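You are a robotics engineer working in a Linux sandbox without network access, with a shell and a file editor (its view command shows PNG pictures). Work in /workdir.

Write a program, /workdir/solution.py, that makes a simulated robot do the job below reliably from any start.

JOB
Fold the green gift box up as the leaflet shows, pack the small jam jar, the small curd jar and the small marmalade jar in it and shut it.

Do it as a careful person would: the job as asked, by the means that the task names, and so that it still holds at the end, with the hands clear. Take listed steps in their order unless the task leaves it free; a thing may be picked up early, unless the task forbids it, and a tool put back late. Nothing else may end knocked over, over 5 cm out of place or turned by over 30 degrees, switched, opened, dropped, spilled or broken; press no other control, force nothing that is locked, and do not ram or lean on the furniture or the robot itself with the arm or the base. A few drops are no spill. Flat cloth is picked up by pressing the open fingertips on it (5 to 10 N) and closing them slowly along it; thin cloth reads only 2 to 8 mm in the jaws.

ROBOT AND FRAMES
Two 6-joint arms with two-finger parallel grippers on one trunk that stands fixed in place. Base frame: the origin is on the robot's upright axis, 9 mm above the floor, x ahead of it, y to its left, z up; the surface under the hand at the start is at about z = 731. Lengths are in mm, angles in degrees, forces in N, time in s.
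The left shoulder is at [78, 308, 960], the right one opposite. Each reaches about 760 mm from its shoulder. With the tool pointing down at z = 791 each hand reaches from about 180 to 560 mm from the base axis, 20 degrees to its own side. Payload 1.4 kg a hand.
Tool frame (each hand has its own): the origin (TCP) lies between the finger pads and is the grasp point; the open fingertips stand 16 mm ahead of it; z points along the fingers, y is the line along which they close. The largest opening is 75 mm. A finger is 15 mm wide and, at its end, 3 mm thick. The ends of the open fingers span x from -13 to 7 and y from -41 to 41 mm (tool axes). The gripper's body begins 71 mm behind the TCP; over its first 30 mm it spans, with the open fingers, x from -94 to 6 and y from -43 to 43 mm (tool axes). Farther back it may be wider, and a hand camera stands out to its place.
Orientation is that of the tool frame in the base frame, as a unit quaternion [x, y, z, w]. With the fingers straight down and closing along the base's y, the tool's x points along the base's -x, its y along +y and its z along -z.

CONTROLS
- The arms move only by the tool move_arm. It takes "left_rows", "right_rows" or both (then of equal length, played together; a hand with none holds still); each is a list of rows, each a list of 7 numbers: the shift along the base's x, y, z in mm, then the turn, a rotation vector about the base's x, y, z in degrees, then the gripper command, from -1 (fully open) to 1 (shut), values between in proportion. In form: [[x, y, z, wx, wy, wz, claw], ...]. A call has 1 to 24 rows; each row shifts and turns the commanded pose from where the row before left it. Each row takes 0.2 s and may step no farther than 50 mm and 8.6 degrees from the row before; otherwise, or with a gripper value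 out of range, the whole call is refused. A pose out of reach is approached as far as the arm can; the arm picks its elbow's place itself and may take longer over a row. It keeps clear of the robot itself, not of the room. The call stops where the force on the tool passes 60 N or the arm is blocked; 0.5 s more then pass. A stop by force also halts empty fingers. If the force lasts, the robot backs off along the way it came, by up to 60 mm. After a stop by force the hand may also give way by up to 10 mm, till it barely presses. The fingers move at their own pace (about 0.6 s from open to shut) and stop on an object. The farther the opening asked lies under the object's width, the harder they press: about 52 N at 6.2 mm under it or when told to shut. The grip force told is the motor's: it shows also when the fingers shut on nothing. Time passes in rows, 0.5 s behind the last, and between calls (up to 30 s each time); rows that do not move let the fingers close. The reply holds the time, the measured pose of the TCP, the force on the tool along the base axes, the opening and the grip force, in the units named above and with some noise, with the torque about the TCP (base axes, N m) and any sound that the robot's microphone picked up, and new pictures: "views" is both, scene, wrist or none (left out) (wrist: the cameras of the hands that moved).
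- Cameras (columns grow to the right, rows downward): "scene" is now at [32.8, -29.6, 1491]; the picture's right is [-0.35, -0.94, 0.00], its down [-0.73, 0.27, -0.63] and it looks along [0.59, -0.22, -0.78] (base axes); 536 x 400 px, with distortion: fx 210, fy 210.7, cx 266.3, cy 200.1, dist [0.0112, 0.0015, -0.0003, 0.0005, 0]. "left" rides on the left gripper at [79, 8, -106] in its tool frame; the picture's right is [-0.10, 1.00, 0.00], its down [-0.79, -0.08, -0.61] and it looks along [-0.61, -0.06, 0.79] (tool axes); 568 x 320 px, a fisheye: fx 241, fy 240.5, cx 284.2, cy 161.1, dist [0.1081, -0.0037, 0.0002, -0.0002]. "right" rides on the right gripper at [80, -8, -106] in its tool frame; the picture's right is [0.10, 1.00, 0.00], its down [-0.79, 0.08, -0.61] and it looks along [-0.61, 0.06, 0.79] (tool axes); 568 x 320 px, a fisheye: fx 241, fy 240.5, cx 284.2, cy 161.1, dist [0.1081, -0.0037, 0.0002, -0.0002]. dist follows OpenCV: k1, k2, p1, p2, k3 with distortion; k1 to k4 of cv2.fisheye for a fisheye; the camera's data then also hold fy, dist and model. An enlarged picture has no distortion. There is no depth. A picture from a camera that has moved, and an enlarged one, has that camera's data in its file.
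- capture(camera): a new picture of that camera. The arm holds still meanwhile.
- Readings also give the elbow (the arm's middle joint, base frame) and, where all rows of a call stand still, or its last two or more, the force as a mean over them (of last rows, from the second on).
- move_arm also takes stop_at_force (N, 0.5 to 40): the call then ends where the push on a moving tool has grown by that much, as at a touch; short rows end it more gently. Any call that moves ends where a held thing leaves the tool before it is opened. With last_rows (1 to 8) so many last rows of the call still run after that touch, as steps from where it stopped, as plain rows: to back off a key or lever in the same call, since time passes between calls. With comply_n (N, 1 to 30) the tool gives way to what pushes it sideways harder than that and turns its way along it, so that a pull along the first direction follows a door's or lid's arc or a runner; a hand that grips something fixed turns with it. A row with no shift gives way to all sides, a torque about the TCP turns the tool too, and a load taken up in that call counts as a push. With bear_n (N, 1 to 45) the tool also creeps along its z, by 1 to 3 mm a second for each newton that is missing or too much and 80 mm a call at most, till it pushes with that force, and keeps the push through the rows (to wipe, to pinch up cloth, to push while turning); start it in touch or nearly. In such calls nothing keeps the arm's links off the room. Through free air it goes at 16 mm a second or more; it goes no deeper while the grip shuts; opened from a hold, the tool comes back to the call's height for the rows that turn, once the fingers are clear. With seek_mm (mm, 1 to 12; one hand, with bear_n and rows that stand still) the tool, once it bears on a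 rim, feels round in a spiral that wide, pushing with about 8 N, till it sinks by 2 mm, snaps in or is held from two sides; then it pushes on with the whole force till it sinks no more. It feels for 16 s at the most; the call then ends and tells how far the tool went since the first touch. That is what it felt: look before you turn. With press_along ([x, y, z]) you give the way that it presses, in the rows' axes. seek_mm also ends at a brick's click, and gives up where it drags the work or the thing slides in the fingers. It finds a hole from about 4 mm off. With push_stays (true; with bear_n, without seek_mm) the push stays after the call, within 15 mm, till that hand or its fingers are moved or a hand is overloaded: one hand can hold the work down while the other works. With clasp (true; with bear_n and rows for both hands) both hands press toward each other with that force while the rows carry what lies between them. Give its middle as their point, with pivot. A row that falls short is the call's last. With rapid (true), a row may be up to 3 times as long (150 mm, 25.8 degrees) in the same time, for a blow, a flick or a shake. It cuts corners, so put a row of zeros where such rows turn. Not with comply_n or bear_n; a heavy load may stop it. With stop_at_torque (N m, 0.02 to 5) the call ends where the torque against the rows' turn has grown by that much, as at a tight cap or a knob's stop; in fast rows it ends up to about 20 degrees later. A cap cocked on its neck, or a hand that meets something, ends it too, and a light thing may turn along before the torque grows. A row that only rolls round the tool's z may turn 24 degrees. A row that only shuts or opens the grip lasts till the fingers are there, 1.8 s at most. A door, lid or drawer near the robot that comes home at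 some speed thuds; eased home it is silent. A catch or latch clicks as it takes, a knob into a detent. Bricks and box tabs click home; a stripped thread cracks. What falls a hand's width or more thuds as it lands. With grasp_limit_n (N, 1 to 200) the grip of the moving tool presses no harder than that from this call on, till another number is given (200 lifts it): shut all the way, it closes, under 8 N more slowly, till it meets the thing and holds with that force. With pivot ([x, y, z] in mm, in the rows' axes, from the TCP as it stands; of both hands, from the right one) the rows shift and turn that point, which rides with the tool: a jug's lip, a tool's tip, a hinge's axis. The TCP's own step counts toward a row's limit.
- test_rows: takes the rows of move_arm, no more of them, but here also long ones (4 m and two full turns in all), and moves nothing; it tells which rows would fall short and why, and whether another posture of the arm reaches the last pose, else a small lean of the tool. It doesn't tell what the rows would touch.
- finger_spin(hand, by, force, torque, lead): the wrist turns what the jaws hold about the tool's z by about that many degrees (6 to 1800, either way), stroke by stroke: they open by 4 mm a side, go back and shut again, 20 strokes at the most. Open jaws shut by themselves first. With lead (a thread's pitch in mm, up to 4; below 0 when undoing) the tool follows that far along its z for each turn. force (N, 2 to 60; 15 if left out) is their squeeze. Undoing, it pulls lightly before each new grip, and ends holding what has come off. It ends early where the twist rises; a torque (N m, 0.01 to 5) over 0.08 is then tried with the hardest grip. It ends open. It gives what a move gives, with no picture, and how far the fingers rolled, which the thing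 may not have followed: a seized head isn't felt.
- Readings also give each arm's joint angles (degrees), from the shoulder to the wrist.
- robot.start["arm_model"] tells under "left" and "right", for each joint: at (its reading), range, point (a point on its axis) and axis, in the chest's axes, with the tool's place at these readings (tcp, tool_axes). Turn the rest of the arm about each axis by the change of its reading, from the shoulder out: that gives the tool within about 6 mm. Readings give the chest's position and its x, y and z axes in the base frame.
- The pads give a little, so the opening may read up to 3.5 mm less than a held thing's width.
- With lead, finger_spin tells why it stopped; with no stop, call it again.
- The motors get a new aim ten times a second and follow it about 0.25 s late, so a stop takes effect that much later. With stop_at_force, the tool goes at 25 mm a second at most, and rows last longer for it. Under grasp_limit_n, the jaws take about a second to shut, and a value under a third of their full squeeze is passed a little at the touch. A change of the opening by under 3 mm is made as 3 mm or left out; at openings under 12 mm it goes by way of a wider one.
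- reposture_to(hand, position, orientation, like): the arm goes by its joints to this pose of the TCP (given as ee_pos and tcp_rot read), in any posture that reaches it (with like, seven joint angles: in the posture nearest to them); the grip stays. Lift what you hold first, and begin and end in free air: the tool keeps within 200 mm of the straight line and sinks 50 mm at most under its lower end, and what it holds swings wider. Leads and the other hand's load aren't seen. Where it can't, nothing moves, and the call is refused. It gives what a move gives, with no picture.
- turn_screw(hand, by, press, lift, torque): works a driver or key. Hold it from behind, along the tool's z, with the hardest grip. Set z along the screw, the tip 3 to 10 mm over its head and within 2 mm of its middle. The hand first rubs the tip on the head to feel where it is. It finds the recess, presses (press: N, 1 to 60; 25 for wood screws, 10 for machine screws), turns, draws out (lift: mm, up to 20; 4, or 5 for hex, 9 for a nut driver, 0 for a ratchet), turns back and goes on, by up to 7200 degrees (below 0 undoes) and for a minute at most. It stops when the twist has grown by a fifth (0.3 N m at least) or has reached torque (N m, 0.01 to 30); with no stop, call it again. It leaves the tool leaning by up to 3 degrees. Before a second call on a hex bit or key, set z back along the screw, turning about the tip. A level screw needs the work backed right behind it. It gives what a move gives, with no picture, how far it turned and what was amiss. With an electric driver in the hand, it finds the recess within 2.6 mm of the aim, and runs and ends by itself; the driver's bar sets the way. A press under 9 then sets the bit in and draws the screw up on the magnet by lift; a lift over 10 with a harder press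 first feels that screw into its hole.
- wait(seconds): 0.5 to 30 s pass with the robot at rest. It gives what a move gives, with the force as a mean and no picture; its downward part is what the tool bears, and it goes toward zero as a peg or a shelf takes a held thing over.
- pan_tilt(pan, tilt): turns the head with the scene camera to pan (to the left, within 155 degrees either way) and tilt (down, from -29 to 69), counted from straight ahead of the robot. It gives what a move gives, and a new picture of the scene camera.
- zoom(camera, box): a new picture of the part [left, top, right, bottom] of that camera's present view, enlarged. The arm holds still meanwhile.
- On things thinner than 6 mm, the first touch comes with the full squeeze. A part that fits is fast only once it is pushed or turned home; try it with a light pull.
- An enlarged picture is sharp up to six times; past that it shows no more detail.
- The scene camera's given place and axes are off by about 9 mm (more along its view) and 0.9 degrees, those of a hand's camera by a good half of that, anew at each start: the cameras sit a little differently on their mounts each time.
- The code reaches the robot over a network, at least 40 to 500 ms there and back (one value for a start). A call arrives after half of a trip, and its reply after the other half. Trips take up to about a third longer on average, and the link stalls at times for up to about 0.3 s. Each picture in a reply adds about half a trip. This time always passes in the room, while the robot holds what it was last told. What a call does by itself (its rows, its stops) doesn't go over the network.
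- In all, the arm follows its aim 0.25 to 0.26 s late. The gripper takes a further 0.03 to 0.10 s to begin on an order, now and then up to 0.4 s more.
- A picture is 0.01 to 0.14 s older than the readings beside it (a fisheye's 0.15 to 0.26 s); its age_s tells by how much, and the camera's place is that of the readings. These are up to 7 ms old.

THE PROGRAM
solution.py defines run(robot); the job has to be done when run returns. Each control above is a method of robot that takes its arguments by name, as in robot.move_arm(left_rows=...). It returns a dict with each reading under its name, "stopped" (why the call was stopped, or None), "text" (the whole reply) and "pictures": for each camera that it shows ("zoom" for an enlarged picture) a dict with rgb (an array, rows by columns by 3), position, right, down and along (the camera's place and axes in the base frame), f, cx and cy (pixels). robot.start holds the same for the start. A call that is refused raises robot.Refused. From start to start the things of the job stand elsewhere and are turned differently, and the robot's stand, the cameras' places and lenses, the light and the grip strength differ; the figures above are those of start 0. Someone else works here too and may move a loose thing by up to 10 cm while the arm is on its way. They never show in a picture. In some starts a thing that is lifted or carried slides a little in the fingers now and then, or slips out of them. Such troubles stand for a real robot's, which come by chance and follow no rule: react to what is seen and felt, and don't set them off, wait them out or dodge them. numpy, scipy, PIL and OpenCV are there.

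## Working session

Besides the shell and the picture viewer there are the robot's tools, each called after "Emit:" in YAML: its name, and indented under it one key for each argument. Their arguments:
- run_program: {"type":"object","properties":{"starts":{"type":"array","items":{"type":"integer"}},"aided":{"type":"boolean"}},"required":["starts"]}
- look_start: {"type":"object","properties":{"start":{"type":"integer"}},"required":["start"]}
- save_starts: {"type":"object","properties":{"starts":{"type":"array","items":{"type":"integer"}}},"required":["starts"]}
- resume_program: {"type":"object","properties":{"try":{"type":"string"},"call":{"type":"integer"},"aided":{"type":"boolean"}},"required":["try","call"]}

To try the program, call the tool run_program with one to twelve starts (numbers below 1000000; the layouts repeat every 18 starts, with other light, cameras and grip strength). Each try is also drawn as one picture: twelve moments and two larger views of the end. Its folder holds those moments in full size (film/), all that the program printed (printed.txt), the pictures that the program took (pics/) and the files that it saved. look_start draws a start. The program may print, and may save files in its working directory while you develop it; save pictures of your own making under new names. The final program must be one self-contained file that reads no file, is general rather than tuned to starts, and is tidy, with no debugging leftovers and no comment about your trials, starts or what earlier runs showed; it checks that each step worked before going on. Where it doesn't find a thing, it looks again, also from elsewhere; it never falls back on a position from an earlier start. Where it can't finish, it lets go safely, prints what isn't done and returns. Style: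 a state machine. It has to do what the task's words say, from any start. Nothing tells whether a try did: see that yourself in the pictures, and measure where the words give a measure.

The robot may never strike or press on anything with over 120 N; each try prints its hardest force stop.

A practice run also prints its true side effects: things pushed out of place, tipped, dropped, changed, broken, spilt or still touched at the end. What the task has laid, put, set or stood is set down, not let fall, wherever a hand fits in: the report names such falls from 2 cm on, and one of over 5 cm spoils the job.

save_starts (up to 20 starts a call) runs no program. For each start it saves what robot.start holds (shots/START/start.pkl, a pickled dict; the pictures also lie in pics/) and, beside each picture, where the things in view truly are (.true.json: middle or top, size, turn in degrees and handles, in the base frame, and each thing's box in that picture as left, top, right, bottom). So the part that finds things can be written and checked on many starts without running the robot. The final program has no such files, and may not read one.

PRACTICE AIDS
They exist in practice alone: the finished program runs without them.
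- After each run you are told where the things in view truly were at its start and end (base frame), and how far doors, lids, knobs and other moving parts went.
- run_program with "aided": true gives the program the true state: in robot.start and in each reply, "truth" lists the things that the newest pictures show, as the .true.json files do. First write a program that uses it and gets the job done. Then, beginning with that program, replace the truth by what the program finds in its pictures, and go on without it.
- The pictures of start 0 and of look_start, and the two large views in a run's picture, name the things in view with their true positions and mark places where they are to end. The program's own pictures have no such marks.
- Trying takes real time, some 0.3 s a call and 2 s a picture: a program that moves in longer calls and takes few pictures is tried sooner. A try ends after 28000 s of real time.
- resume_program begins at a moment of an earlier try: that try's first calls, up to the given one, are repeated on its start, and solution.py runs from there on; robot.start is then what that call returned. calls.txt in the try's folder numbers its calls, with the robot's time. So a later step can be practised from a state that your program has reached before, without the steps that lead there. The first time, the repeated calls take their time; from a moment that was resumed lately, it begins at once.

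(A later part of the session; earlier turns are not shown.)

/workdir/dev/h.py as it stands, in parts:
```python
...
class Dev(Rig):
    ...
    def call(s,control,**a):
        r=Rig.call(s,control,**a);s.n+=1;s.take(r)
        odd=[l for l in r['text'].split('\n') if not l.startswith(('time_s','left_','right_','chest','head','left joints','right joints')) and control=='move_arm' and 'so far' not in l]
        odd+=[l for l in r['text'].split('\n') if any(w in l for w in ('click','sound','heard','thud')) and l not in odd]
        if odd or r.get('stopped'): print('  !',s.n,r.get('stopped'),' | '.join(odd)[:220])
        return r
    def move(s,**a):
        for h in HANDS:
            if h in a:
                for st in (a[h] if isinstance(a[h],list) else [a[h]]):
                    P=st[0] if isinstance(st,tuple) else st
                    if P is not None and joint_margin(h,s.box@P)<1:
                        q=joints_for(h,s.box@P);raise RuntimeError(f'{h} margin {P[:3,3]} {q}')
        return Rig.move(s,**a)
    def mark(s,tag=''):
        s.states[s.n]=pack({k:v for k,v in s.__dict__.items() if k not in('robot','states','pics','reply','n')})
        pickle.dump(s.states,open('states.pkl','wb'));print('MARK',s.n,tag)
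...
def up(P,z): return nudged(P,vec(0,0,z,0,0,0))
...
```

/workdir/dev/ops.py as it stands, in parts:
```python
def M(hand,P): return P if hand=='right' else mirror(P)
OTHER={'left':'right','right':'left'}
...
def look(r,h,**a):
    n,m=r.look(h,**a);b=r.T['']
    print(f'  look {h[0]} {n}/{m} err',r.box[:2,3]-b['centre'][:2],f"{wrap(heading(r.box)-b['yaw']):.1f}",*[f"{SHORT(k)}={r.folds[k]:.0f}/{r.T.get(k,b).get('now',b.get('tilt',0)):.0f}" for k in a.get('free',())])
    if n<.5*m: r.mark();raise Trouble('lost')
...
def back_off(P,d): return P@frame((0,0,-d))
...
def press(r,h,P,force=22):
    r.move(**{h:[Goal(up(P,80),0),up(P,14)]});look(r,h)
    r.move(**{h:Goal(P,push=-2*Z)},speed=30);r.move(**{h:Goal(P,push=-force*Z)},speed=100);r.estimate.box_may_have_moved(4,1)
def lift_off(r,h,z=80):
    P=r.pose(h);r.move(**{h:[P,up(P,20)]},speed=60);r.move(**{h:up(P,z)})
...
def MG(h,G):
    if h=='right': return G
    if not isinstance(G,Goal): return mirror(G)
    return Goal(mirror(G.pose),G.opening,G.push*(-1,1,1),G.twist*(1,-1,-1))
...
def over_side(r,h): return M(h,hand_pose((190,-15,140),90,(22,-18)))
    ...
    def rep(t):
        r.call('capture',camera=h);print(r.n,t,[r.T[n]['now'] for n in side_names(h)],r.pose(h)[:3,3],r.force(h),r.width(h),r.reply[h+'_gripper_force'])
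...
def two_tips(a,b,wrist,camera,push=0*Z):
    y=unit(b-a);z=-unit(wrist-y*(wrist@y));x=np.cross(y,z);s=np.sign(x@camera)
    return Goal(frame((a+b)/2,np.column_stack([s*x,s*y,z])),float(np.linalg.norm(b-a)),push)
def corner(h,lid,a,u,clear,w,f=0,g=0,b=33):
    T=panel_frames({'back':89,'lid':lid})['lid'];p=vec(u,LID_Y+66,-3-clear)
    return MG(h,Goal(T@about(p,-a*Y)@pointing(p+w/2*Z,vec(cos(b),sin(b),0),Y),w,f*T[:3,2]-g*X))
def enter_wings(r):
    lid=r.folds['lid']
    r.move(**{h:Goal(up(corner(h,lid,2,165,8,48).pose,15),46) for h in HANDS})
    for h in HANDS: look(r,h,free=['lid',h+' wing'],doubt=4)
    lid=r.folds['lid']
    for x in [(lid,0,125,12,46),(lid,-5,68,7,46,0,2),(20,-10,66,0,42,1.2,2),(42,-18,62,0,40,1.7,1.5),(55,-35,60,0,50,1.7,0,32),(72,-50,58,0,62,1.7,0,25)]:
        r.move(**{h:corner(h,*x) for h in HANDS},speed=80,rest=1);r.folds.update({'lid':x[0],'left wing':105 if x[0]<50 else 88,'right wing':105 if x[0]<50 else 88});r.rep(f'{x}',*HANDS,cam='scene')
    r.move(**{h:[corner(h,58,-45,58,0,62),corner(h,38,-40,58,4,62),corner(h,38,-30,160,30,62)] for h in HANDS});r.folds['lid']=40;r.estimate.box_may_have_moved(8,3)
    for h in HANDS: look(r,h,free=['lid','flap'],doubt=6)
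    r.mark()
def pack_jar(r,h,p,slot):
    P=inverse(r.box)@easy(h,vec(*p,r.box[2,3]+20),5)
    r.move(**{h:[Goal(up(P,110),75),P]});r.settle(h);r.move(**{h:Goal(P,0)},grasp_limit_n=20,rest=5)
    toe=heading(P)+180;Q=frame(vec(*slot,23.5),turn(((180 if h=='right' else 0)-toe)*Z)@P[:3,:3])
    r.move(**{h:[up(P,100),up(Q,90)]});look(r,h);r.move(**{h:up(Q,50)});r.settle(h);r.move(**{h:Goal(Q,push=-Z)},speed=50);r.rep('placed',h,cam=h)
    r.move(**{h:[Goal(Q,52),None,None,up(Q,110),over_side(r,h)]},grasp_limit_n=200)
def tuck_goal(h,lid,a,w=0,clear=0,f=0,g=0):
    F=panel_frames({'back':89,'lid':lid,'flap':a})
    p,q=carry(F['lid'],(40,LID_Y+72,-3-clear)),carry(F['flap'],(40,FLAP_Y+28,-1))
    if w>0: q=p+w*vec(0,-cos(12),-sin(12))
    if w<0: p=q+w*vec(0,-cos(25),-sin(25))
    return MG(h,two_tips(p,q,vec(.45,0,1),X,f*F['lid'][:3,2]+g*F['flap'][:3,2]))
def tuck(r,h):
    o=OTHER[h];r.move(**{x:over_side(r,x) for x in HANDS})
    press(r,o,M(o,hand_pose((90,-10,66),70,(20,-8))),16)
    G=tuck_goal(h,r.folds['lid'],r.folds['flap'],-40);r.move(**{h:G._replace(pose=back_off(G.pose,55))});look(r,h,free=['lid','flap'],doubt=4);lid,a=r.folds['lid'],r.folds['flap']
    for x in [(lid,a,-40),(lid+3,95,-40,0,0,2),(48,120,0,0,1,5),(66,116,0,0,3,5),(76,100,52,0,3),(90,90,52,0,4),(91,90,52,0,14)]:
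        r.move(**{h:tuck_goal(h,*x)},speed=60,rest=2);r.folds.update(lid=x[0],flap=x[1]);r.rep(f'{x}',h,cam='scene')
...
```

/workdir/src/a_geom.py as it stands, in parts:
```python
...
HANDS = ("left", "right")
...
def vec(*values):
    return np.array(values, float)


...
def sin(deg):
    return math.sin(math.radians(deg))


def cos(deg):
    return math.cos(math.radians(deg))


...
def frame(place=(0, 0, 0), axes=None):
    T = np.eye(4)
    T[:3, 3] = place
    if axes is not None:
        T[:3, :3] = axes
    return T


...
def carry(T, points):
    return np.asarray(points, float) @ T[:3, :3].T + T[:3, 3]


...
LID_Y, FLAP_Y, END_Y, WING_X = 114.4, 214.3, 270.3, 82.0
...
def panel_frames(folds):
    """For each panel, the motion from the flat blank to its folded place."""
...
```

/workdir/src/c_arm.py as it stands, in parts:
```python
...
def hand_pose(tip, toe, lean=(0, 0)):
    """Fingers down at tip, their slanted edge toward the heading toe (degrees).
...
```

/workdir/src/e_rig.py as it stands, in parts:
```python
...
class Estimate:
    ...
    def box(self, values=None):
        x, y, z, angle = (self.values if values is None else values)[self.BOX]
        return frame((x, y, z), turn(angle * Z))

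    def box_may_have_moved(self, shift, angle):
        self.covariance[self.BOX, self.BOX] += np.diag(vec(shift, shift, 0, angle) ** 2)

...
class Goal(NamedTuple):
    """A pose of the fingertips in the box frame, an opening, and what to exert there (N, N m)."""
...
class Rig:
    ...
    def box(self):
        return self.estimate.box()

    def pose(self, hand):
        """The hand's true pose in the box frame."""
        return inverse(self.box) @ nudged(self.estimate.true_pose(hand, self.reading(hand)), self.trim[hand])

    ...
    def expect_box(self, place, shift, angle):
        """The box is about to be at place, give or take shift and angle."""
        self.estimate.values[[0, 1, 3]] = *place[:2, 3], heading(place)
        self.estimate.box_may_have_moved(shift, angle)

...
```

```bash
cd /workdir && cat dev/h.py dev/mk.sh dev/e57.py dev/dry.py dev/lv.py dev/pv.py; cat runs/085_start10/printed.txt | head -60; ls runs/085_start10 runs/085_start10/pics runs/085_start10/film
```

```text
import pickle, copy, os
np.set_printoptions(precision=1,suppress=True,linewidth=200)
def tname(n):
    n=n.replace('green gift box','').strip().replace('wall top','top').replace(' wall','').replace('lid wing','wing').replace('tuck ','')
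    return n
SHORT=lambda n:''.join(w[0] for w in n.split()) if ' ' in n else n
class Dev(Rig):
    def __init__(s,robot,state=None):
        s.robot=robot;s.n=0;s.T={};s.states={};s.pics=[]
        if state:
            S=pickle.load(open('/workdir/runs/'+state[0]+'/states.pkl','rb'))
            s.goal=dict.fromkeys(HANDS);s.lead={h:np.zeros(6) for h in HANDS}
            s.n=state[1];s.__dict__.update(unpack(S[s.n]));s.reply=robot.start
            s.folds.setdefault('bottom',0.)
            if not hasattr(s,'wanted'): s.wanted={h:joints_for(h,s.aim[h]) for h in HANDS}
        else:
            Rig.__init__(s,robot);s.take(robot.start)
            T=s.T[''];s.estimate.values[:4]=[*T['centre'][:2],T['centre'][2]-1.5,T['yaw']];s.estimate.box_may_have_moved(1,.5);s.estimate.covariance[2,2]=1
    def take(s,r):
        s.fresh={tname(t['name']):t for t in r.get('truth',[])};s.T.update(s.fresh)
    def call(s,control,**a):
        r=Rig.call(s,control,**a);s.n+=1;s.take(r)
        odd=[l for l in r['text'].split('\n') if not l.startswith(('time_s','left_','right_','chest','head','left joints','right joints')) and control=='move_arm' and 'so far' not in l]
        odd+=[l for l in r['text'].split('\n') if any(w in l for w in ('click','sound','heard','thud')) and l not in odd]
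        if odd or r.get('stopped'): print('  !',s.n,r.get('stopped'),' | '.join(odd)[:220])
        return r
    def move(s,**a):
        for h in HANDS:
            if h in a:
                for st in (a[h] if isinstance(a[h],list) else [a[h]]):
                    P=st[0] if isinstance(st,tuple) else st
                    if P is not None and joint_margin(h,s.box@P)<1:
                        q=joints_for(h,s.box@P);raise RuntimeError(f'{h} margin {P[:3,3]} {q}')
        return Rig.move(s,**a)
    def mark(s,tag=''):
        s.states[s.n]=pack({k:v for k,v in s.__dict__.items() if k not in('robot','states','pics','reply','n')})
        pickle.dump(s.states,open('states.pkl','wb'));print('MARK',s.n,tag)
    def tfolds(s):
        for k,t in s.fresh.items():
            if 'now' in t: s.folds[k]=t['now']
    def rep(s,tag,*hands,cam=None):
        if cam: s.call('capture',camera=cam)
        b=s.T['']
        print(s.n,tag,*[f"{h[0].upper()}{s.pose(h)[:3,3]} F{s.force(h).round()} w{s.width(h):.0f}" for h in hands],'box',*[f'{x:.0f}' for x in b['centre']+[b['yaw']]],f"t{b['tilt']}" if b.get('tilt') else '',' '.join(f"{SHORT(k)}={t['now']:.0f}" for k,t in s.fresh.items() if abs(t.get('now',0))>0.9))
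def pack(d):
    d=dict(d);d['estimate']=dict(d['estimate'].__dict__);d['goal']={h:g and tuple(g) for h,g in d['goal'].items()};return copy.deepcopy(d)
def unpack(d):
    e=Estimate();e.__dict__.update(d['estimate']);w,V=np.linalg.eigh((e.covariance+e.covariance.T)/2);e.covariance=V*np.maximum(w,1e-3)@V.T;d['estimate']=e
    if 'goal' in d: d['goal']={h:g and Goal(*g) for h,g in d['goal'].items()}
    return d
def sync(r,*hands):
    for h in hands:
        r.aim[h]=r.reading(h)
def retruth(r,cam='scene'):
    r.call('capture',camera=cam);T=r.T[''];r.estimate.values[[0,1,3]]=[*T['centre'][:2],T['yaw']];r.estimate.box_may_have_moved(.6,.4)
def test(r,h,*Ps,world=True):
    rows=[];a=r.aim[h]@inverse(TIP)
    for P in Ps:
        b=(P if world else r.reading_for(h,P))@inverse(TIP);rows.append([*map(float,difference(b,a)),1.]);a=b
    return r.robot.test_rows(**{h+'_rows':rows})
def padpose(tip,toe,lean,op,out):
    P=hand_pose(tip,toe,lean);s=np.sign(P[:3,1]@out)
    return P@frame((0,-s*op/2,0))
def mirror(P): return np.diag([-1.,1,1,1])@P@np.diag([1.,-1,1,1])
def up(P,z): return nudged(P,vec(0,0,z,0,0,0))
LOOKS=[];_fit_box=fit_box
def fit_box(picture,camera,folds,free,prior):
    out=_fit_box(picture,camera,folds,free,prior)
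    LOOKS.append(dict(pic={**picture.__dict__,'rgb':picture.rgb.astype(np.uint8)},camera=camera,folds=dict(folds),free=list(free),prior=prior,out=tuple(out)))
    pickle.dump(LOOKS,open('looks.pkl','wb'));return out
def zoom_at(r,h,p,half=45):
    pic=Picture(r.call('capture',camera=h)['pictures'][h]);c=pic.project(carry(inverse(r.pose(h)@r.mount[h]),[p]))[0]
    c=np.clip(c,(half*1.5,half),(567-half*1.5,319-half));r.call('zoom',camera=h,box=[int(x) for x in (c[0]-half*1.5,c[1]-half,c[0]+half*1.5,c[1]+half)])
#!/bin/bash
cd /workdir; cat src/[a-e]_*.py dev/h.py "$@" > solution.py; python3 -m py_compile solution.py
def run(robot):
    r=Dev(robot,('084_start10',439))
    r.move(left=over_side(r,'left'),right=over_side(r,'right'));enter_wings(r);tuck(r,'right')
# dry run of solution.py on a kinematic mock: margins and clearances of every goal
import sys,os
exec(open('/workdir/dev/chk.py').read())
G={'__name__':'sol'};exec(compile(open('/workdir/solution.py').read(),'solution.py','exec'),G)
os.chdir('/tmp')
pic0=pickle.load(open('/workdir/shots/10/start.pkl','rb'))['pictures']
V='-v' in sys.argv
class Mock:
    Refused=RuntimeError;start={}
    def reply(s,**k):
        r=s.r;d={'stopped':None,'text':'','time_s':0}
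        for h in HANDS:
            g=r.goal[h]
            if g is not None and h in s.moved: s.at[h]=link_frames(h,r.joints(h,g.pose))[-1]
            T=s.at[h]@inverse(TIP)
            d.update({h+'_ee_pos':list(T[:3,3]),h+'_tcp_rot':list(Rotation.from_matrix(T[:3,:3]).as_quat()),h+'_grip_width':max(r.opening[h],2),h+'_force':[0,0,0],h+'_moment':[0,0,0],h+'_gripper_force':0})
        s.moved=();return {**d,**k}
    def move_arm(s,**a):
        s.moved=[h for h in HANDS if h+'_rows' in a]
        least=1e9
        for i in range(len(a[s.moved[0]+'_rows'])):
            for h in s.moved: s.cmd[h]=nudged(s.cmd[h]@inverse(TIP),np.array(a[h+'_rows'][i][:6]))@TIP
            cl=[carry(s.cmd[h],np.concatenate(list(hand_parts(s.r.opening[h],1 if h=='right' else -1).values()))) for h in HANDS]
            least=min(least,cKDTree(cl[0]).query(cl[1])[0].min())
        if least<45: print('  ~~ aims',s.r.n+1,round(least),*[(inverse(s.r.box)@s.cmd[h])[:3,3] for h in HANDS])
        for h in s.moved:
            rows=np.array(a[h+'_rows']);assert len(rows)<=24 and np.linalg.norm(rows[:,:3],axis=1).max()<=50 and np.linalg.norm(rows[:,3:6],axis=1).max()<=8.6
        return s.reply()
    def wait(s,**a): return s.reply()
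    def capture(s,camera):
        r=s.r
        if camera=='scene': return s.reply()
        C=s.at[camera]@r.nominal_mount[camera];d=dict(pic0[camera],position=C[:3,3],right=C[:3,0],down=C[:3,1],along=C[:3,2])
        p=G['Picture'](d);cam=r.pose(camera)@r.mount[camera]
        if not hasattr(s,'rays'): s.rays=p.rays(np.mgrid[:p.height:2,:p.width:2][::-1].reshape(2,-1).T+.5)
        m=panels_met(panel_frames(r.folds),cam[:3,3],s.rays@cam[:3,:3].T)[1].reshape(p.height//2,-1).astype(np.float32)
        m=cv2.resize(m,None,fx=2,fy=2)[...,None];d['rgb']=m*vec(50,100,70)+(1-m)*210
        return s.reply(pictures={camera:d})
mock=Mock();Dev=G['Dev'];init=Dev.__init__;move=G['Rig'].move
def ini(s,robot,state=None):
    init(s,robot,state);mock.r=s;mock.moved=HANDS;mock.at=dict(s.aim);mock.cmd=dict(s.aim);s.reply=mock.reply();s.fresh={}
from scipy.spatial import cKDTree
def mv(s,**a):
    paths={h:a[h] if isinstance(a[h],list) else [a[h]] for h in HANDS if h in a}
    now={h:(s.pose(h),s.opening[h]) for h in HANDS};worst={}
    def low(k,v): worst[k]=min(worst.get(k,1e9),v)
    for i in range(max(map(len,paths.values()))):
        nxt=dict(now)
        for h,p in paths.items():
            if i<len(p) and p[i] is not None:
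                g=p[i] if isinstance(p[i],tuple) else (p[i],None);nxt[h]=(g[0],now[h][1] if g[1] is None else g[1])
                if len(g)>2:
                    q=joints_for(h,s.box@g[0]);lv,ax=tip_levers(h,q)@s.box[:3,:3];A=link_frames(h,q+(lv@g[2]+ax@g[3])/STIFFNESS)[-1]
                    low((h[0],'aimjm',8),joint_margin(h,A));low((h[0],'aimgap',30),body_gap(A))
        for t in (.25,.5,.75,1):
            cl={}
            for h in HANDS:
                P=between(now[h][0],nxt[h][0],t);parts=hand_parts(now[h][1]+t*(nxt[h][1]-now[h][1]),1 if h=='right' else -1);cl[h]=carry(P,np.concatenate(list(parts.values())))
                if h not in paths: continue
                low((h[0],'jm',12),joint_margin(h,s.box@P));low((h[0],'gap',25),body_gap(s.box@P))
                for nm,p in parts.items():
                    q=carry(P,p)
                    if nm[0]!='f': low((h[0],nm+':table',12),q[:,2].min())
                    else: q=q[p[:,2]<-24]
                    for n,d in panel_dist(q,s.folds).items(): low((h[0],nm+':'+SH(n),6),d.min())
            low(('','hands',45),cKDTree(cl['left']).query(cl['right'])[0].min())
        now=nxt
    bad=[f'{h}.{k} {v:.0f}' for (h,k,lim),v in worst.items() if v<lim and not (k.startswith('f') and k.endswith(':front') and v>1.5)]
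    if bad: print('  ~~',sys._getframe(2).f_code.co_name if sys._getframe(2).f_code.co_name not in('go','settle') else sys._getframe(3).f_code.co_name,s.n,*[now[h][0][:3,3].round() for h in paths],', '.join(bad))
    return move(s,**a)
Dev.__init__=ini;G['Rig'].move=mv;G['DRY']=True
if not V: G['print']=lambda *a,**k: print(*a) if a and isinstance(a[0],str) and a[0]=='MARK' else None
G['run'](mock);print('calls to',mock.r.n)
# usage: lv.py run i j ... : overlays of looks (red: before, yellow: after)
exec(open('/workdir/dev/off.py').read())
def getpic(L):
    p=Picture.__new__(Picture);p.__dict__.update(L['pic']);p.rgb=p.rgb.astype(np.float32);return p
def after(L,change=None):
    c=L['out'][0] if change is None else change
    return nudged(L['camera'],c),{**L['folds'],**{n:L['folds'][n]+d for n,d in zip(L['free'],c[6:])}}
def draw(p,*states,S=2):
    im=cv2.resize(np.clip(p.rgb,0,255).astype(np.uint8),None,fx=S,fy=S,interpolation=cv2.INTER_CUBIC)
    for (cam,folds),col in zip(states,((255,0,0),(255,255,0))):
        for x,y in green_outline(p,cam,folds)[:,4:6]: cv2.circle(im,(int((x+.5)*S),int((y+.5)*S)),1,col,-1)
    return im
if __name__=='__main__':
    Ls=pickle.load(open(glob.glob(f'/workdir/runs/{sys.argv[1]}*/looks.pkl')[0],'rb'))
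    ims=[draw(getpic(Ls[int(i)]),(Ls[int(i)]['camera'],Ls[int(i)]['folds']),after(Ls[int(i)])) for i in sys.argv[2:]]
    im=np.concatenate(ims,0)
    cv2.imwrite('/workdir/view/lv.png',im[...,::-1])
# usage: pv.py RUN cols scale name... (substring of pics or film/ files)
import sys,glob,cv2,numpy as np
run=glob.glob(f'/workdir/runs/{sys.argv[1]}*')[0];cols=int(sys.argv[2]);S=float(sys.argv[3]);ims=[]
for a in sys.argv[4:]:
    a,*crop=a.split(':')
    for f in sorted(glob.glob(f'{run}/{a}*.png' if '/' in a else f'{run}/pics/*{a}*.png')):
        im=cv2.imread(f)
        if crop: l,t,r,b=map(int,crop[0].split(','));im=im[t:b,l:r]
        im=cv2.resize(im,None,fx=S,fy=S,interpolation=cv2.INTER_CUBIC if S>1 else cv2.INTER_AREA);cv2.putText(im,f.split('/')[-1][:-4],(3,14),0,.5,(0,255,255),1);ims.append(im)
h=max(i.shape[0] for i in ims);w=max(i.shape[1] for i in ims);out=np.zeros((h*-(-len(ims)//cols),w*cols,3),np.uint8)
for k,i in enumerate(ims): out[k//cols*h:k//cols*h+i.shape[0],k%cols*w:k%cols*w+i.shape[1]]=i
cv2.imwrite('/workdir/view/m.png',out)
  look l 148/181 err [1.3 1.2] 0.1 lid=-10/-12 lw=53/54
  look r 148/178 err [1.4 1.3] 0.0 lid=-10/-12 rw=53/53
445 (np.float64(-10.336127735123377), 0, 125, 12, 46) L[-125.9   62.2  134.7] F[ 2.  2. -1.] w46 R[123.7  57.9 131.5] F[ 1. -2.  1.] w45 box 408 10 750 -91  rw=53 lw=54 rt=94 lt=93 lbe=90 ro=90 ri=85 lo=90 li=86 lid=-12 flap=67
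447 (np.float64(-10.336127735123377), -5, 68, 7, 46, 0, 2) L[-68.   56.1 137.3] F[ 4.  3. -1.] w46 R[ 67.6  52.9 133.6] F[ 1. -4.  1.] w45 box 408 10 750 -91  rw=112 lw=111 flap=67 lid=-18 rt=94 lt=93 lbe=90 ri=85 ro=90 li=86 lo=90
449 (20, -10, 66, 0, 42, 1.2, 2) L[-70.1  14.  123.7] F[ 5.  1. -1.] w43 R[ 66.6   8.5 123.9] F[ 1. -3. -1.] w42 box 394 13 750 -93  rw=110 lw=110 rt=94 lt=93 lid=6 flap=67 ri=85 li=86 ro=90 lbe=90 lo=90
451 (42, -18, 62, 0, 40, 1.7, 1.5) L[-69.7  -4.7 106. ] F[ 5.  0. -2.] w40 R[ 65.7  -9.2 106.3] F[ 0. -2. -2.] w40 box 394 13 750 -93  rw=109 lw=109 rt=94 lt=93 ri=85 lid=30 ro=90 li=86 lo=90 lbe=90 flap=67
453 (55, -35, 60, 0, 50, 1.7, 0, 32) L[-76.   -9.7  92.8] F[ 2. -0. -2.] w50 R[ 72.6 -15.5  92.7] F[ 2. -2. -1.] w51 box 393 13 750 -93  rw=88 lw=88 rt=94 lt=93 ri=85 ro=90 li=86 lo=90 rfe=89 lfe=89 lbe=90
455 (72, -50, 58, 0, 62, 1.7, 0, 25) L[-82.2 -12.   76.6] F[ 2.  0. -3.] w62 R[ 77.7 -18.   76.9] F[ 2. -1. -2.] w62 box 393 13 750 -93  rw=88 lw=88 rt=94 lt=93 ri=85 ro=90 li=86 lo=90 rfe=89 lfe=89 lbe=90
  look l 110/122 err [ 3.3 -0.8] 0.4 lid=40/30 flap=65/67
  look r 108/115 err [2.  0.3] -0.0 lid=40/24 flap=65/66
MARK 458 
  look l 206/273 err [ 1.9 -0.5] 0.1
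  look r 150/198 err [2.7 1.6] 0.1 lid=31/24 flap=63/66
467 (np.float64(31.40064851540226), np.float64(63.388131912598844), -40) R[ 38.4 -11.7 161.8] F[-1.  2. -3.] w41 box 394 12 750 -94  lt=93 lw=78 lo=90 li=86 flap=76 lfe=89 rw=81 lid=23 front=90 rt=94 back=91
469 (np.float64(34.40064851540226), 95, -40, 0, 0, 2) R[ 38.8  -6.1 146.4] F[-2.  3. -5.] w41 box 394 12 750 -94  lt=93 lw=78 flap=97 lo=90 li=86 lfe=89 rw=81 lid=23 rt=94 front=90 back=91
471 (48, 120, 0, 0, 1, 5) R[ 37.3   6.5 128.7] F[-2.  3. -6.] w34 box 394 12 750 -94  lt=94 lw=78 flap=128 lo=90 li=86 lfe=89 rw=81 lid=24 rt=94 front=90 ri=85
473 (66, 116, 0, 0, 3, 5) R[ 34.3   6.6 124. ] F[-1. -0. -5.] w35 box 390 12 750 -96  lt=95 lw=78 flap=148 lo=90 li=84 lfe=89 lid=25 rw=82 rt=94 ri=85 ro=90
475 (76, 100, 52, 0, 3) R[ 31.9  -6.5 111. ] F[ -3.  -3. -10.] w52 box 390 12 750 -96  lt=95 lw=78 flap=118 lo=90 li=84 lfe=89 lid=24 rw=82 rt=94 ri=85 ro=90
  ! 476 stopped in row 4 (right hand): the held thing left the tool; the commanded pose is now the measured one stopped in row 4 (right hand): the held thing left the tool; the commanded pose is now the measured one
478 (90, 90, 52, 0, 4) R[28.1 -8.8 87.8] F[-1. -3. -8.] w51 box 378 12 750 -101  lt=94 lw=78 lid=22 flap=122 lo=90 li=85 lfe=89 rw=61 rt=95 back=90 ri=84
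480 (91, 90, 52, 0, 14) R[ 31.1 -10.1  81.1] F[ -1.  -3. -15.] w52 box 378 12 750 -101  lt=94 lw=78 lid=22 flap=122 lo=90 li=85 lfe=89 rw=60 rt=95 back=91 ri=84
MARK 480 
483 released R[ 44.7 -28.6 141. ] F[0. 2. 5.] w52 box 377 -2 773 -95 t27 lt=94 lo=90 li=85 lid=-13 flap=116 rw=58 lfe=89 lw=63 rt=95 back=88 ri=84
488 end box 376 -135 759 -179 t6 lid=-28 flap=115 rw=58 back=88 rt=95 ri=85 ro=90 lw=63 front=89 lt=94 li=85
MARK 488 
runs/085_start10:
calls.txt
film
film.png
looks.pkl
pics
printed.txt
solution.py
states.pkl

runs/085_start10/film:
00_696s.png
01_776s.png
02_776s.png
03_781s.png
04_786s.png
05_788s.png
06_818s.png
07_820s.png
08_825s.png
09_833s.png
10_838s.png
11_866s.png

runs/085_start10/pics:
508_right.json
508_right.png
511_left.json
511_left.png
512_right.json
512_right.png
515_scene.json
515_scene.png
517_scene.json
517_scene.png
519_scene.json
519_scene.png
521_scene.json
521_scene.png
523_scene.json
523_scene.png
525_scene.json
525_scene.png
527_left.json
527_left.png
528_right.json
528_right.png
531_left.json
531_left.png
535_right.json
535_right.png
537_scene.json
537_scene.png
539_scene.json
539_scene.png
541_scene.json
541_scene.png
543_scene.json
543_scene.png
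545_scene.json
545_scene.png
548_scene.json
548_scene.png
550_scene.json
550_scene.png
553_scene.json
553_scene.png
558_scene.json
558_scene.png
```

```bash
cd /workdir && python3 dev/pv.py 085 2 1.2 527_left 528_right 531_left 535_right; cp view/m.png view/m1.png; python3 dev/pv.py 085 2 1 film/04 film/05 film/06 film/07; python3 -c "
import cv2;print(cv2.imread('/workdir/view/m.png').shape)"
```

```text
(800, 1280, 3)
```

View /workdir/view/m1.png

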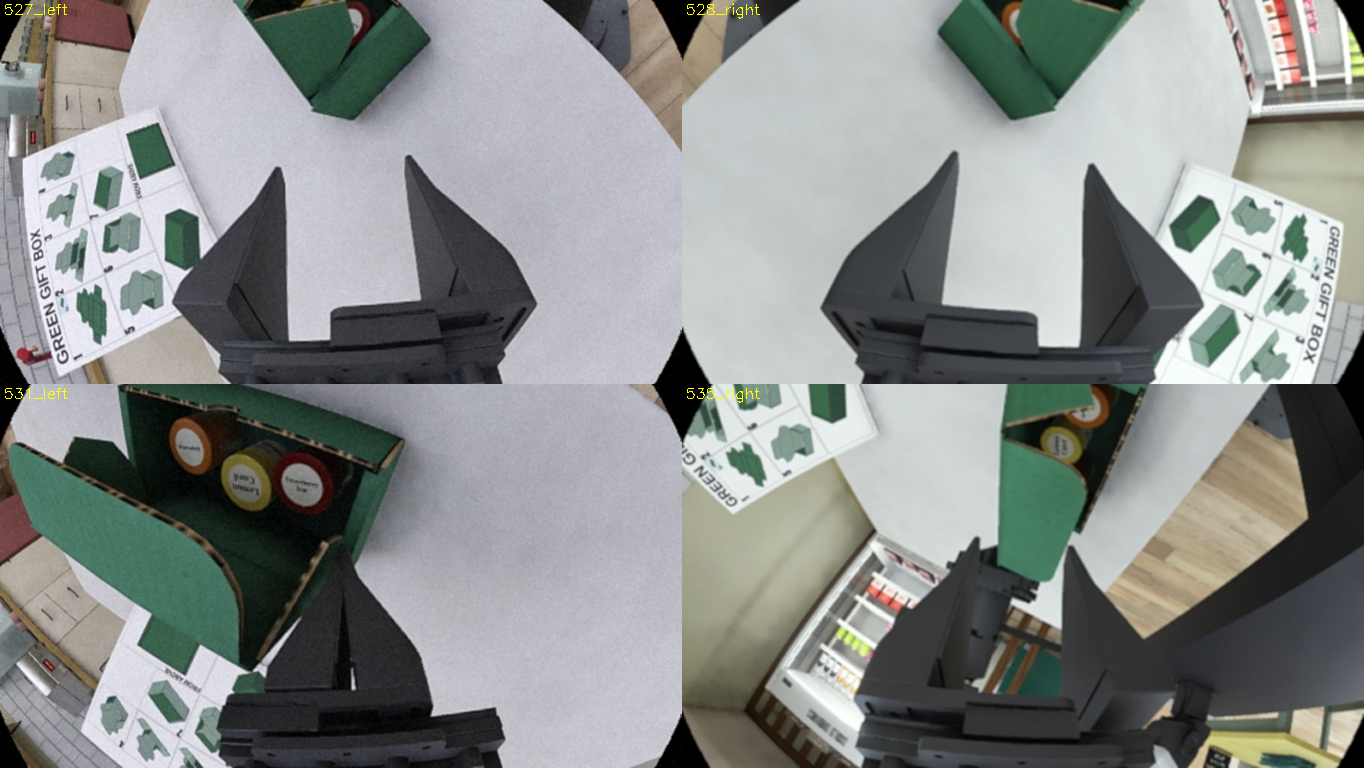

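View /workdir/view/m.png

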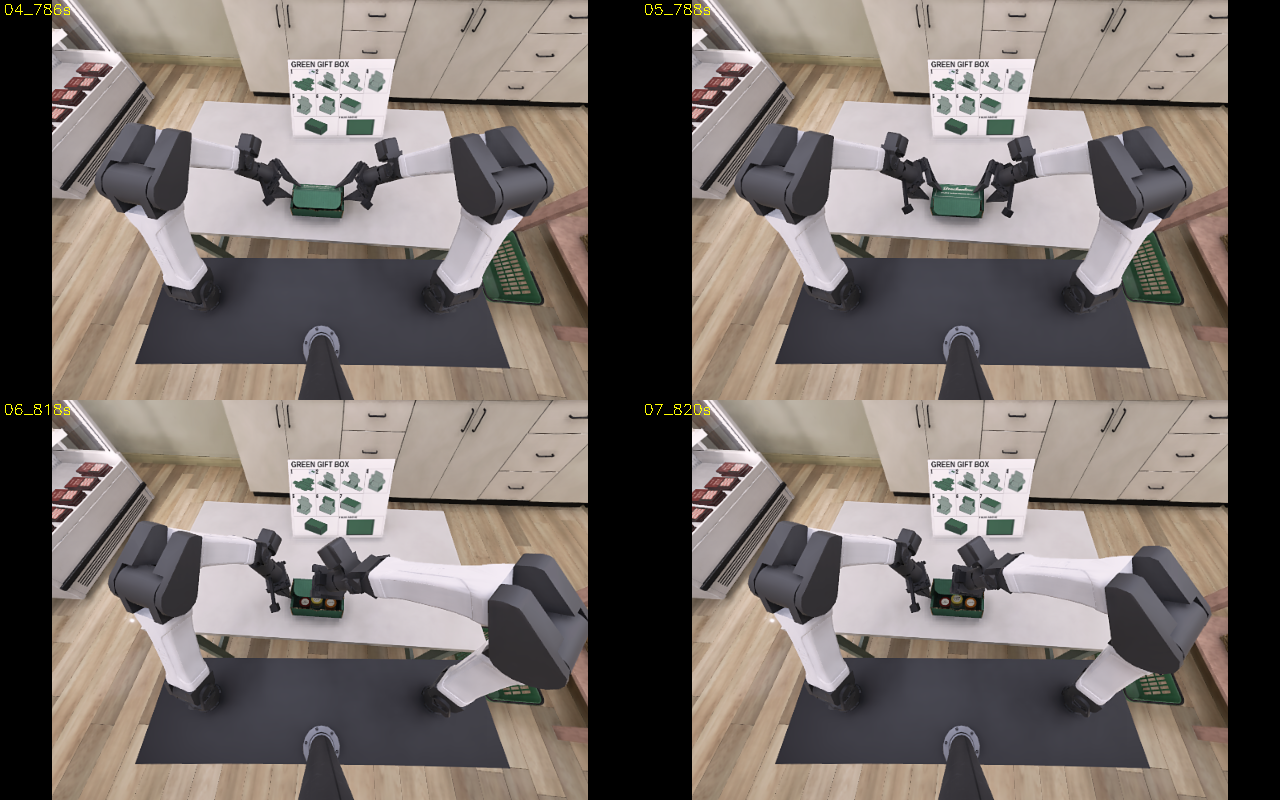

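```bash
cd /workdir && python3 - <<'E'
s=open('dev/ops.py').read()
a=s.index('def enter_wings');b=s.index('def pack_jar');c=s.index('def tuck_goal')
s=s[:a]+s[b:c]+'''def enter_wings(r):
    lid=r.folds['lid']
    r.move(**{h:Goal(up(corner(h,lid,2,165,8,48).pose,15),46) for h in HANDS})
    for h in HANDS: look(r,h,free=['lid',h+' wing'],doubt=4)
    lid=r.folds['lid']
    def G(h,*x): g=corner(h,*x);return g._replace(push=g.push-(1.5*Z if x[0]>lid else 0))
    r.move(**{h:[G(h,*x) for x in [(lid,0,125,12,46),(lid,-5,68,7,46,0,2),(20,-10,66,0,42,1.2,2),(42,-18,62,0,40,1.7,1.5),(55,-35,60,0,50,1.7,0,32)]] for h in HANDS},speed=80,rest=1)
    r.folds.update({'lid':48,'left wing':88,'right wing':88});r.rep('wings in',*HANDS,cam='scene');r.expect_box(r.box@frame((0,-8,0)),8,2)
    for h in HANDS: look(r,h,free=['lid'],doubt=6)
    r.move(**{h:corner(h,52,-45,58,0,62,1.2,0,28) for h in HANDS},speed=80);r.folds['lid']=52;r.rep('kept',*HANDS,cam='right');r.mark()
def tuck_goal(h,lid,a,c=38,w=0,f=0,g=0):
    F=panel_frames({'back':89,'lid':lid,'flap':a})
    p,q=carry(F['lid'],(40,LID_Y+60,-2)),carry(F['flap'],(40,FLAP_Y+c,-1))
    if w: q=p+w*vec(0,-cos(6),-sin(6))
    return MG(h,two_tips(p,q,vec(.45,0,1),X,f*F['lid'][:3,2]+g*F['flap'][:3,2]))
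def tuck(r,h):
    o=OTHER[h]
    def leave(x): r.move(**{x:[corner(x,52,-45,66,8,62,0,0,28),corner(x,52,-45,140,45,62,0,0,28),over_side(r,x)]})
    leave(h);r.estimate.box_may_have_moved(3,1);look(r,h,free=['lid','flap'],doubt=5)
    lid,a=r.folds['lid'],r.folds['flap'];G=tuck_goal(h,lid,a,30);r.move(**{h:G._replace(pose=back_off(G.pose,45))});look(r,h,free=['lid','flap'],doubt=3)
    r.move(**{h:[tuck_goal(h,lid,a,30),tuck_goal(h,52,80,32,0,2,1)]},speed=80);r.folds.update(lid=52,flap=80);r.rep('taken',h,cam=h)
    leave(o);r.estimate.box_may_have_moved(3,1);look(r,o,free=['lid','flap'],doubt=5);r.mark()
    press(r,o,M(o,hand_pose((90,-10,66),70,(20,-8))),16);r.mark()
    for x in [(52,100,36,0,2,3),(52,122,38,0,3,5),(64,118,38,0,4,5),(76,100,38,55,4),(90,90,38,55,4),(91,90,38,55,14)]:
        r.move(**{h:tuck_goal(h,*x)},speed=60,rest=2);r.folds.update(lid=x[0],flap=x[1]);r.rep(f'{x}',h,cam=o)
    r.mark();r.move(**{h:Goal(r.pose(h),65)});lift_off(r,h,80);r.rep('released',h,cam='scene');r.move(**{h:over_side(r,h)});lift_off(r,o,80);r.call('wait',seconds=20);r.rep('end',cam='scene');r.mark()
'''
open('dev/ops.py','w').write(s)
E
dev/mk.sh dev/ops.py dev/e57.py; python3 dev/dry.py
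```

```text
  ~~ enter_wings 443 [-74. -10.  90.] [ 74. -10.  90.] l.f+:lw 0, l.f-:lid 4, l.f-:lw 0, r.f+:lid 4, r.f+:rw 0, r.f-:rw 0
MARK 449 
MARK 457 
MARK 461 
  ~~ tuck 463 [ 40. -12.  97.] r.f+:flap 4
  ~~ tuck 465 [ 40. -19.  83.] r.f-:lid 0, r.f-:flap 3
MARK 473 
MARK 482 
calls to 482
```

Emit:
resume_program:
  try: "084_start10"
  call: 439
  aided: true

```text
start 10: the program ran to its end; ended at 863 s after 43 calls; force stops 0; side effects: none; picture: runs/086_start10/film.png
truly, at the start (base frame, mm): green gift box middle [378.0, 13.0, 750.0], turned -66.0 degrees; small jam jar middle [547.0, 221.0, 768.0], turned -179.0 degrees; green gift box inside top [381.0, 14.0, 751.0], turned -66.0 degrees; small curd jar middle [448.0, 307.0, 768.0], turned 30.0 degrees; small marmalade jar middle [609.0, -188.0, 768.0], turned 60.0 degrees; green gift box right front ear middle [350.0, -124.0, 750.0], turned to -0.0 degrees (shut 90.0, open 0.0); green gift box front wall middle [302.0, -22.0, 750.0], turned to 0.0 degrees (shut 90.0, open 0.0); green gift box right outer wall middle [429.0, -101.0, 750.0], turned to -0.0 degrees (shut 90.0, open 0.0); green gift box right wall top middle [444.0, -133.0, 750.0], turned to -0.0 degrees (shut 90.0, open 0.0); green gift box right inner wall middle [458.0, -164.0, 750.0], turned to -0.0 degrees (shut 90.0, open 0.0); green gift box right back ear middle [498.0, -56.0, 750.0], turned to 0.0 degrees (shut 90.0, open 0.0); green gift box left front ear middle [257.0, 81.0, 750.0], turned to -0.0 degrees (shut 90.0, open 0.0); green gift box back wall middle [454.0, 47.0, 750.0], turned to -0.0 degrees (shut 90.0, open 0.0); green gift box left outer wall middle [326.0, 126.0, 750.0],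 turned to -0.0 degrees (shut 90.0, open 0.0); green gift box left wall top middle [312.0, 158.0, 750.0], turned to -0.0 degrees (shut 90.0, open 0.0); green gift box left back ear middle [406.0, 149.0, 750.0], turned to 0.0 degrees (shut 90.0, open 0.0)
truly, at the end (base frame, mm): green gift box middle [376.0, 15.0, 750.0], turned -96.0 degrees; green gift box left wall top middle [385.0, 105.0, 812.0], turned to 93.4 degrees (shut 90.0, open 0.0); green gift box left lid wing middle [385.0, 97.0, 787.0], turned to 89.0 degrees (shut 90.0, open 0.0); green gift box left outer wall middle [385.0, 109.0, 781.0], turned to 89.6 degrees (shut 90.0, open 0.0); green gift box left inner wall middle [384.0, 101.0, 782.0], turned to 86.0 degrees (shut 90.0, open 0.0); green gift box left front ear middle [355.0, 108.0, 780.0], turned to 89.4 degrees (shut 90.0, open 0.0); green gift box right wall top middle [367.0, -74.0, 812.0], turned to 93.9 degrees (shut 90.0, open 0.0); green gift box lid middle [376.0, 15.0, 810.0], turned to 91.4 degrees (shut 90.0, open 0.0); green gift box right outer wall middle [367.0, -78.0, 781.0], turned to 89.6 degrees (shut 90.0, open 0.0); green gift box right lid wing middle [369.0, -67.0, 787.0], turned to 89.0 degrees (shut 90.0, open 0.0); green gift box right inner wall middle [367.0, -71.0, 781.0], turned to 85.4 degrees (shut 90.0, open 0.0); green gift box tuck flap middle [327.0, 20.0, 780.0], turned to 88.1 degrees (shut 90.0, open 0.0); green gift box front wall middle [324.0, 21.0, 781.0], turned to 89.3 degrees (shut 90.0, open 0.0); green gift box back wall middle [426.0, 11.0, 781.0], turned to 91.1 degrees (shut 90.0, open 0.0)
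truly, parts that move: green gift box right front ear turns from 90 (shut) to 0 (open) degrees: -0 at the start, -0 to 89.4 on the way, 89.4 at the end; green gift box front wall turns from 90 (shut) to 0 (open) degrees: 0 at the start, 0 to 89.5 on the way, 89.3 at the end; green gift box right outer wall turns from 90 (shut) to 0 (open) degrees: -0 at the start, -0 to 89.6 on the way, 89.6 at the end; green gift box right wall top turns from 90 (shut) to 0 (open) degrees: -0 at the start, -0 to 94 on the way, 93.9 at the end; green gift box right inner wall turns from 90 (shut) to 0 (open) degrees: -0 at the start, -0 to 85.4 on the way, 85.4 at the end; green gift box right back ear turns from 90 (shut) to 0 (open) degrees: 0 at the start, 0 to 0 on the way, 0 at the end; green gift box left front ear turns from 90 (shut) to 0 (open) degrees: -0 at the start, -0 to 89.5 on the way, 89.4 at the end; green gift box back wall turns from 90 (shut) to 0 (open) degrees: -0 at the start, -0 to 91.2 on the way, 91.1 at the end
  look l 155/182 err [1.5 1.2] 0.1 lid=-9/-12 lw=54/54
  look r 154/181 err [1.6 1.3] 0.0 lid=-10/-12 rw=52/53
445 wings in L[-79.2 -11.1  87.5] F[ 2. -1. -2.] w51 R[ 75.1 -15.8  87.8] F[ 2. -2. -2.] w51 box 392 13 750 -93  rw=88 lw=88 rt=94 lt=93 ri=85 ro=90 li=86 lo=90 lfe=89 rfe=89 lid=45
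  look l 155/201 err [ 2.7 -1.4] 0.4 lid=47/45
  look r 153/204 err [1.9 1.4] 0.0 lid=47/45
449 kept L[-82.3  -9.1  93.2] F[ 2. -1. -2.] w62 R[ 80.2 -15.4  92. ] F[ 1. -1. -1.] w62 box 375 15 750 -96  rw=88 lw=88 rt=94 lt=93 ri=85 ro=90 lo=90 li=86 lfe=89 lid=39 flap=66
MARK 449 
  look r 179/218 err [5.  1.9] -0.2 lid=38/39 flap=66/66
  look r 129/143 err [3.8 1.5] -0.1 lid=39/38 flap=65/66
455 taken R[ 39.9 -27.2 107.8] F[-0.  1. -3.] w59 box 375 16 750 -96  lw=88 lt=93 flap=75 rw=88 lid=50 lo=90 li=86 rt=94 lfe=89 ri=85 ro=90 front=90 back=91
  look l 152/196 err [ 4. -2.] -0.6 lid=49/50 flap=76/75
MARK 457 
  look l 125/189 err [ 3.7 -1.4] -0.2
MARK 461 
463 (52, 100, 36, 0, 2, 3) R[ 39.6 -22.6 100.9] F[ 0.  2. -3.] w54 box 375 15 750 -96  lw=88 lt=93 lo=90 li=86 lfe=89 flap=94 rw=88 lid=53 rt=94 ri=85 ro=90 front=90 back=91
465 (52, 122, 38, 0, 3, 5) R[ 40.  -16.6  98.2] F[-0.  4. -4.] w43 box 375 15 750 -96  lw=88 lt=93 lo=90 li=86 lfe=89 flap=116 rw=88 lid=55 rt=94 ri=85 ro=90 front=90
467 (64, 118, 38, 0, 4, 5) R[ 41.6 -19.1  84.6] F[-0.  4. -4.] w43 box 375 15 750 -96  lw=88 lt=93 lo=90 rw=88 li=86 flap=120 lfe=89 rt=94 lid=61 ri=85 ro=90 front=90
469 (76, 100, 38, 55, 4) R[ 40.7 -30.8  82.6] F[-1. -2. -5.] w53 box 375 15 750 -96  lt=93 lw=89 lo=90 li=86 lfe=90 rw=89 flap=104 rt=94 lid=69 ri=85 ro=90 front=89 back=91
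471 (90, 90, 38, 55, 4) R[ 40.3 -33.9  67.8] F[-1. -0. -7.] w53 box 375 15 750 -96  lt=93 lw=89 lo=90 li=86 lfe=90 rt=94 rw=89 lid=85 flap=94 ri=85 front=89 ro=90 back=91
473 (91, 90, 38, 55, 14) R[ 43.5 -35.   60.5] F[ -0.  -1. -13.] w53 box 375 15 750 -96  lt=93 lw=89 lo=90 li=86 lfe=89 rt=94 rw=89 lid=92 ri=85 flap=88 front=89 ro=90 back=91
MARK 473 
477 released R[ 42.9 -39.4 143.6] F[0. 0. 0.] w65 box 376 15 750 -96  lt=93 lw=89 lo=90 li=86 lfe=89 lid=92 rt=94 flap=88 front=89 back=91 rw=89 ri=85 ro=90
482 end box 376 15 750 -96  lt=93 lw=89 lo=90 li=86 lfe=89 rt=94 lid=91 ro=90 rw=89 ri=85 flap=88 front=89 back=91
MARK 482
```

View /workdir/runs/086_start10/film.png

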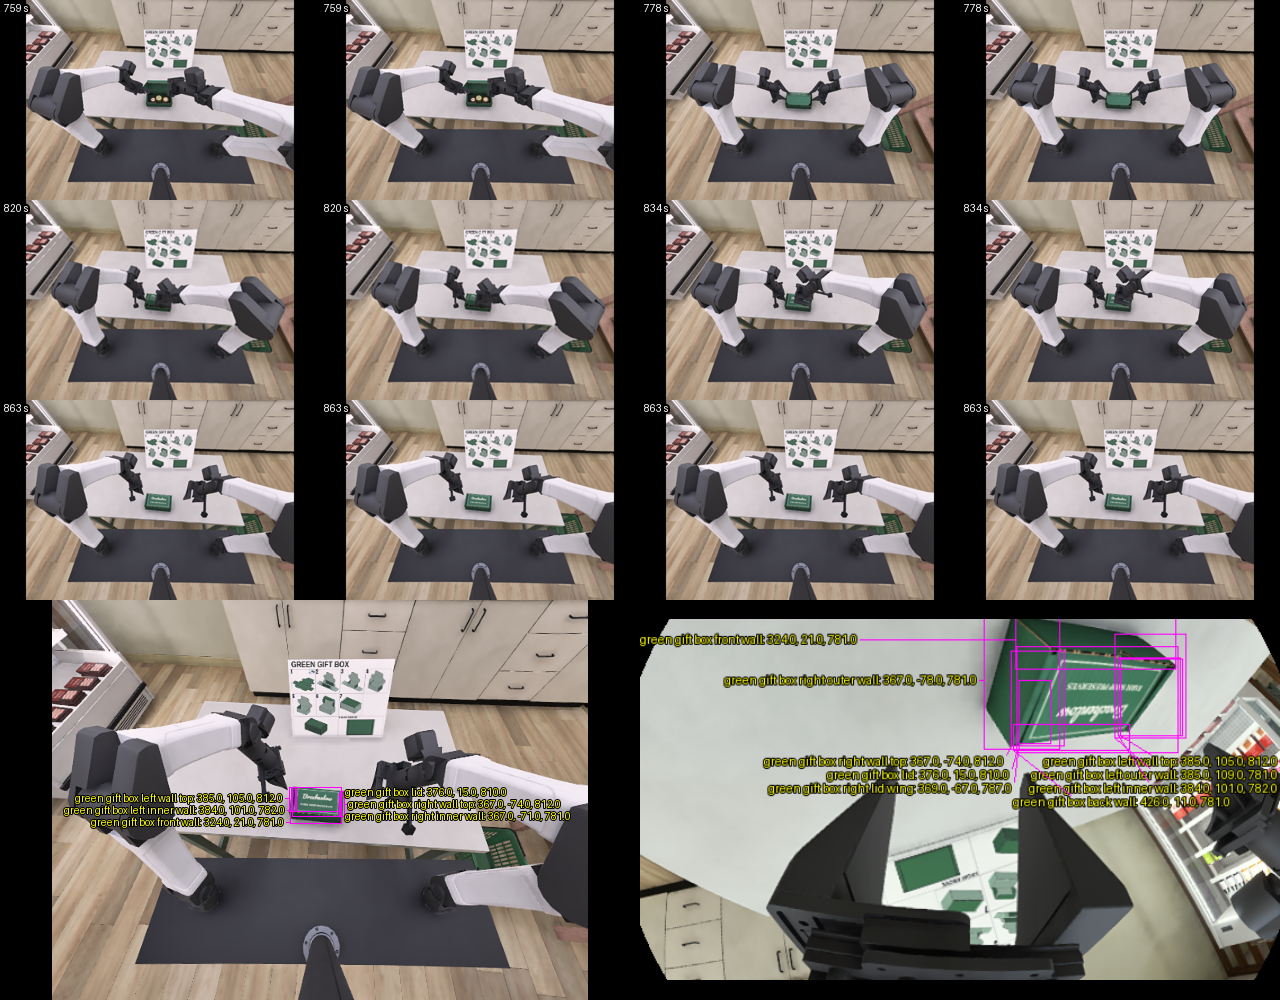

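```bash
cd /workdir && ls -d runs/082*; for d in runs/082_start4 runs/082_start8 runs/082_start28; do echo == $d; cut -c1-190 $d/printed.txt | head -48; done; cat dev/e55.py
```

```text
runs/082_start28
runs/082_start4
runs/082_start8
== runs/082_start4
7] -0.2
lag [-12.5  14.    3.1] [-19.2 -36.2   5.5]
expect [432.  -51.7 739. ] -116.42397110813926
  look l 338/349 err [-8.2  4.4] 0.3
  look r 360/374 err [-5.4  3.6] 0.6
21 dragged box 437 -78 741 -98  
  look l 246/274 err [-3.5  2.9] 0.8
  look r 193/217 err [-3.   2.1] 0.5
lag [-22.1  13.1   4.2] [  1.9 -33.1   2.3]
expect [400.5  -2.1 738.8] -159.52262121785915
  look l 23/326 err [-44.1  94.4] -64.4
MARK 30 

Traceback (most recent call last):
  File "solution.py", line 1047, in run
    bring(r,place(r,390,10,-171));r.move(left=rest_pose(r,'left'))
    ~~~~~^^^^^^^^^^^^^^^^^^^^^^^^
  File "solution.py", line 909, in bring
    drag(r,{'left':s,'right':-s},between(r.box,B1,1/n))
    ~~~~^^^^^^^^^^^^^^^^^^^^^^^^^^^^^^^^^^^^^^^^^^^^^^^
  File "solution.py", line 849, in drag
    look(r,'left');look(r,'right');r.rep('dragged')
    ~~~~^^^^^^^^^^
  File "solution.py", line 853, in look
    if n<.5*m: r.mark();raise Trouble('lost')
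                        ^^^^^^^^^^^^^^^^^^^^^
<run_path>.Trouble: lost
== runs/082_start8
8 F [  0.6  -4.6 -29.3]
in [  0.7 -26.1 -10.6] out [  0.7 -26.1 -10.6] grip 11.6 w 0.0 F [  0.4  -5.3 -29.2]
32 cracked R[  0.7 -26.1 -10.6] F[  0.  -5. -29.] w0 box 382 -8 736 -166  
  look r 102/180 err [-1.4 -0.1] 0.1
  look l 112/150 err [-2.4  1.8] -1.3 front=14/0
44 front L[  0.9 -20.3  -0.2] F[ -0.   5. -17.] w0 box 386 -1 736 -167  
  look l 106/165 err [-2.7  1.1] 0.6 front=92/0 lfe=-34/0 rfe=-35/0
MARK 46 

== runs/082_start28
8  -8.3] out [-15.4 -86.7  30.2] grip 17.1 w 59.2 F [  2.3   3.8 -24. ]
66 cracked R[-14.1 -64.3  11. ] F[  2.   4. -24.] w59 box 390 11 750 -157  front=44
  look r 162/168 err [-0.7  4.2] -0.0
  look l 147/171 err [0.2 1.8] -0.3 front=21/20
77 front L[-29.5  -8.7  16.4] F[  1.   8. -22.] w0 box 393 8 750 -157  front=160 lfe=-74 rfe=-74
  look l 145/168 err [0.2 1.3] -0.5 front=84/84 lfe=-36/-36 rfe=-35/-36
MARK 79 

def run(robot):
    import io,contextlib
    r=Dev(robot);out=io.StringIO()
    try:
        with contextlib.redirect_stdout(out):
            r.call('pan_tilt',pan=0,tilt=62)
            bring(r,place(r,390,10,-171));r.move(left=rest_pose(r,'left'))
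            crack(r,'right','front',(-25,-114.4),-Y,180,45,25*Y);r.folds['front']=15
            raise_front(r,'right')
    finally:
        open('log.txt','w').write(out.getvalue());print(out.getvalue()[-420:])
```

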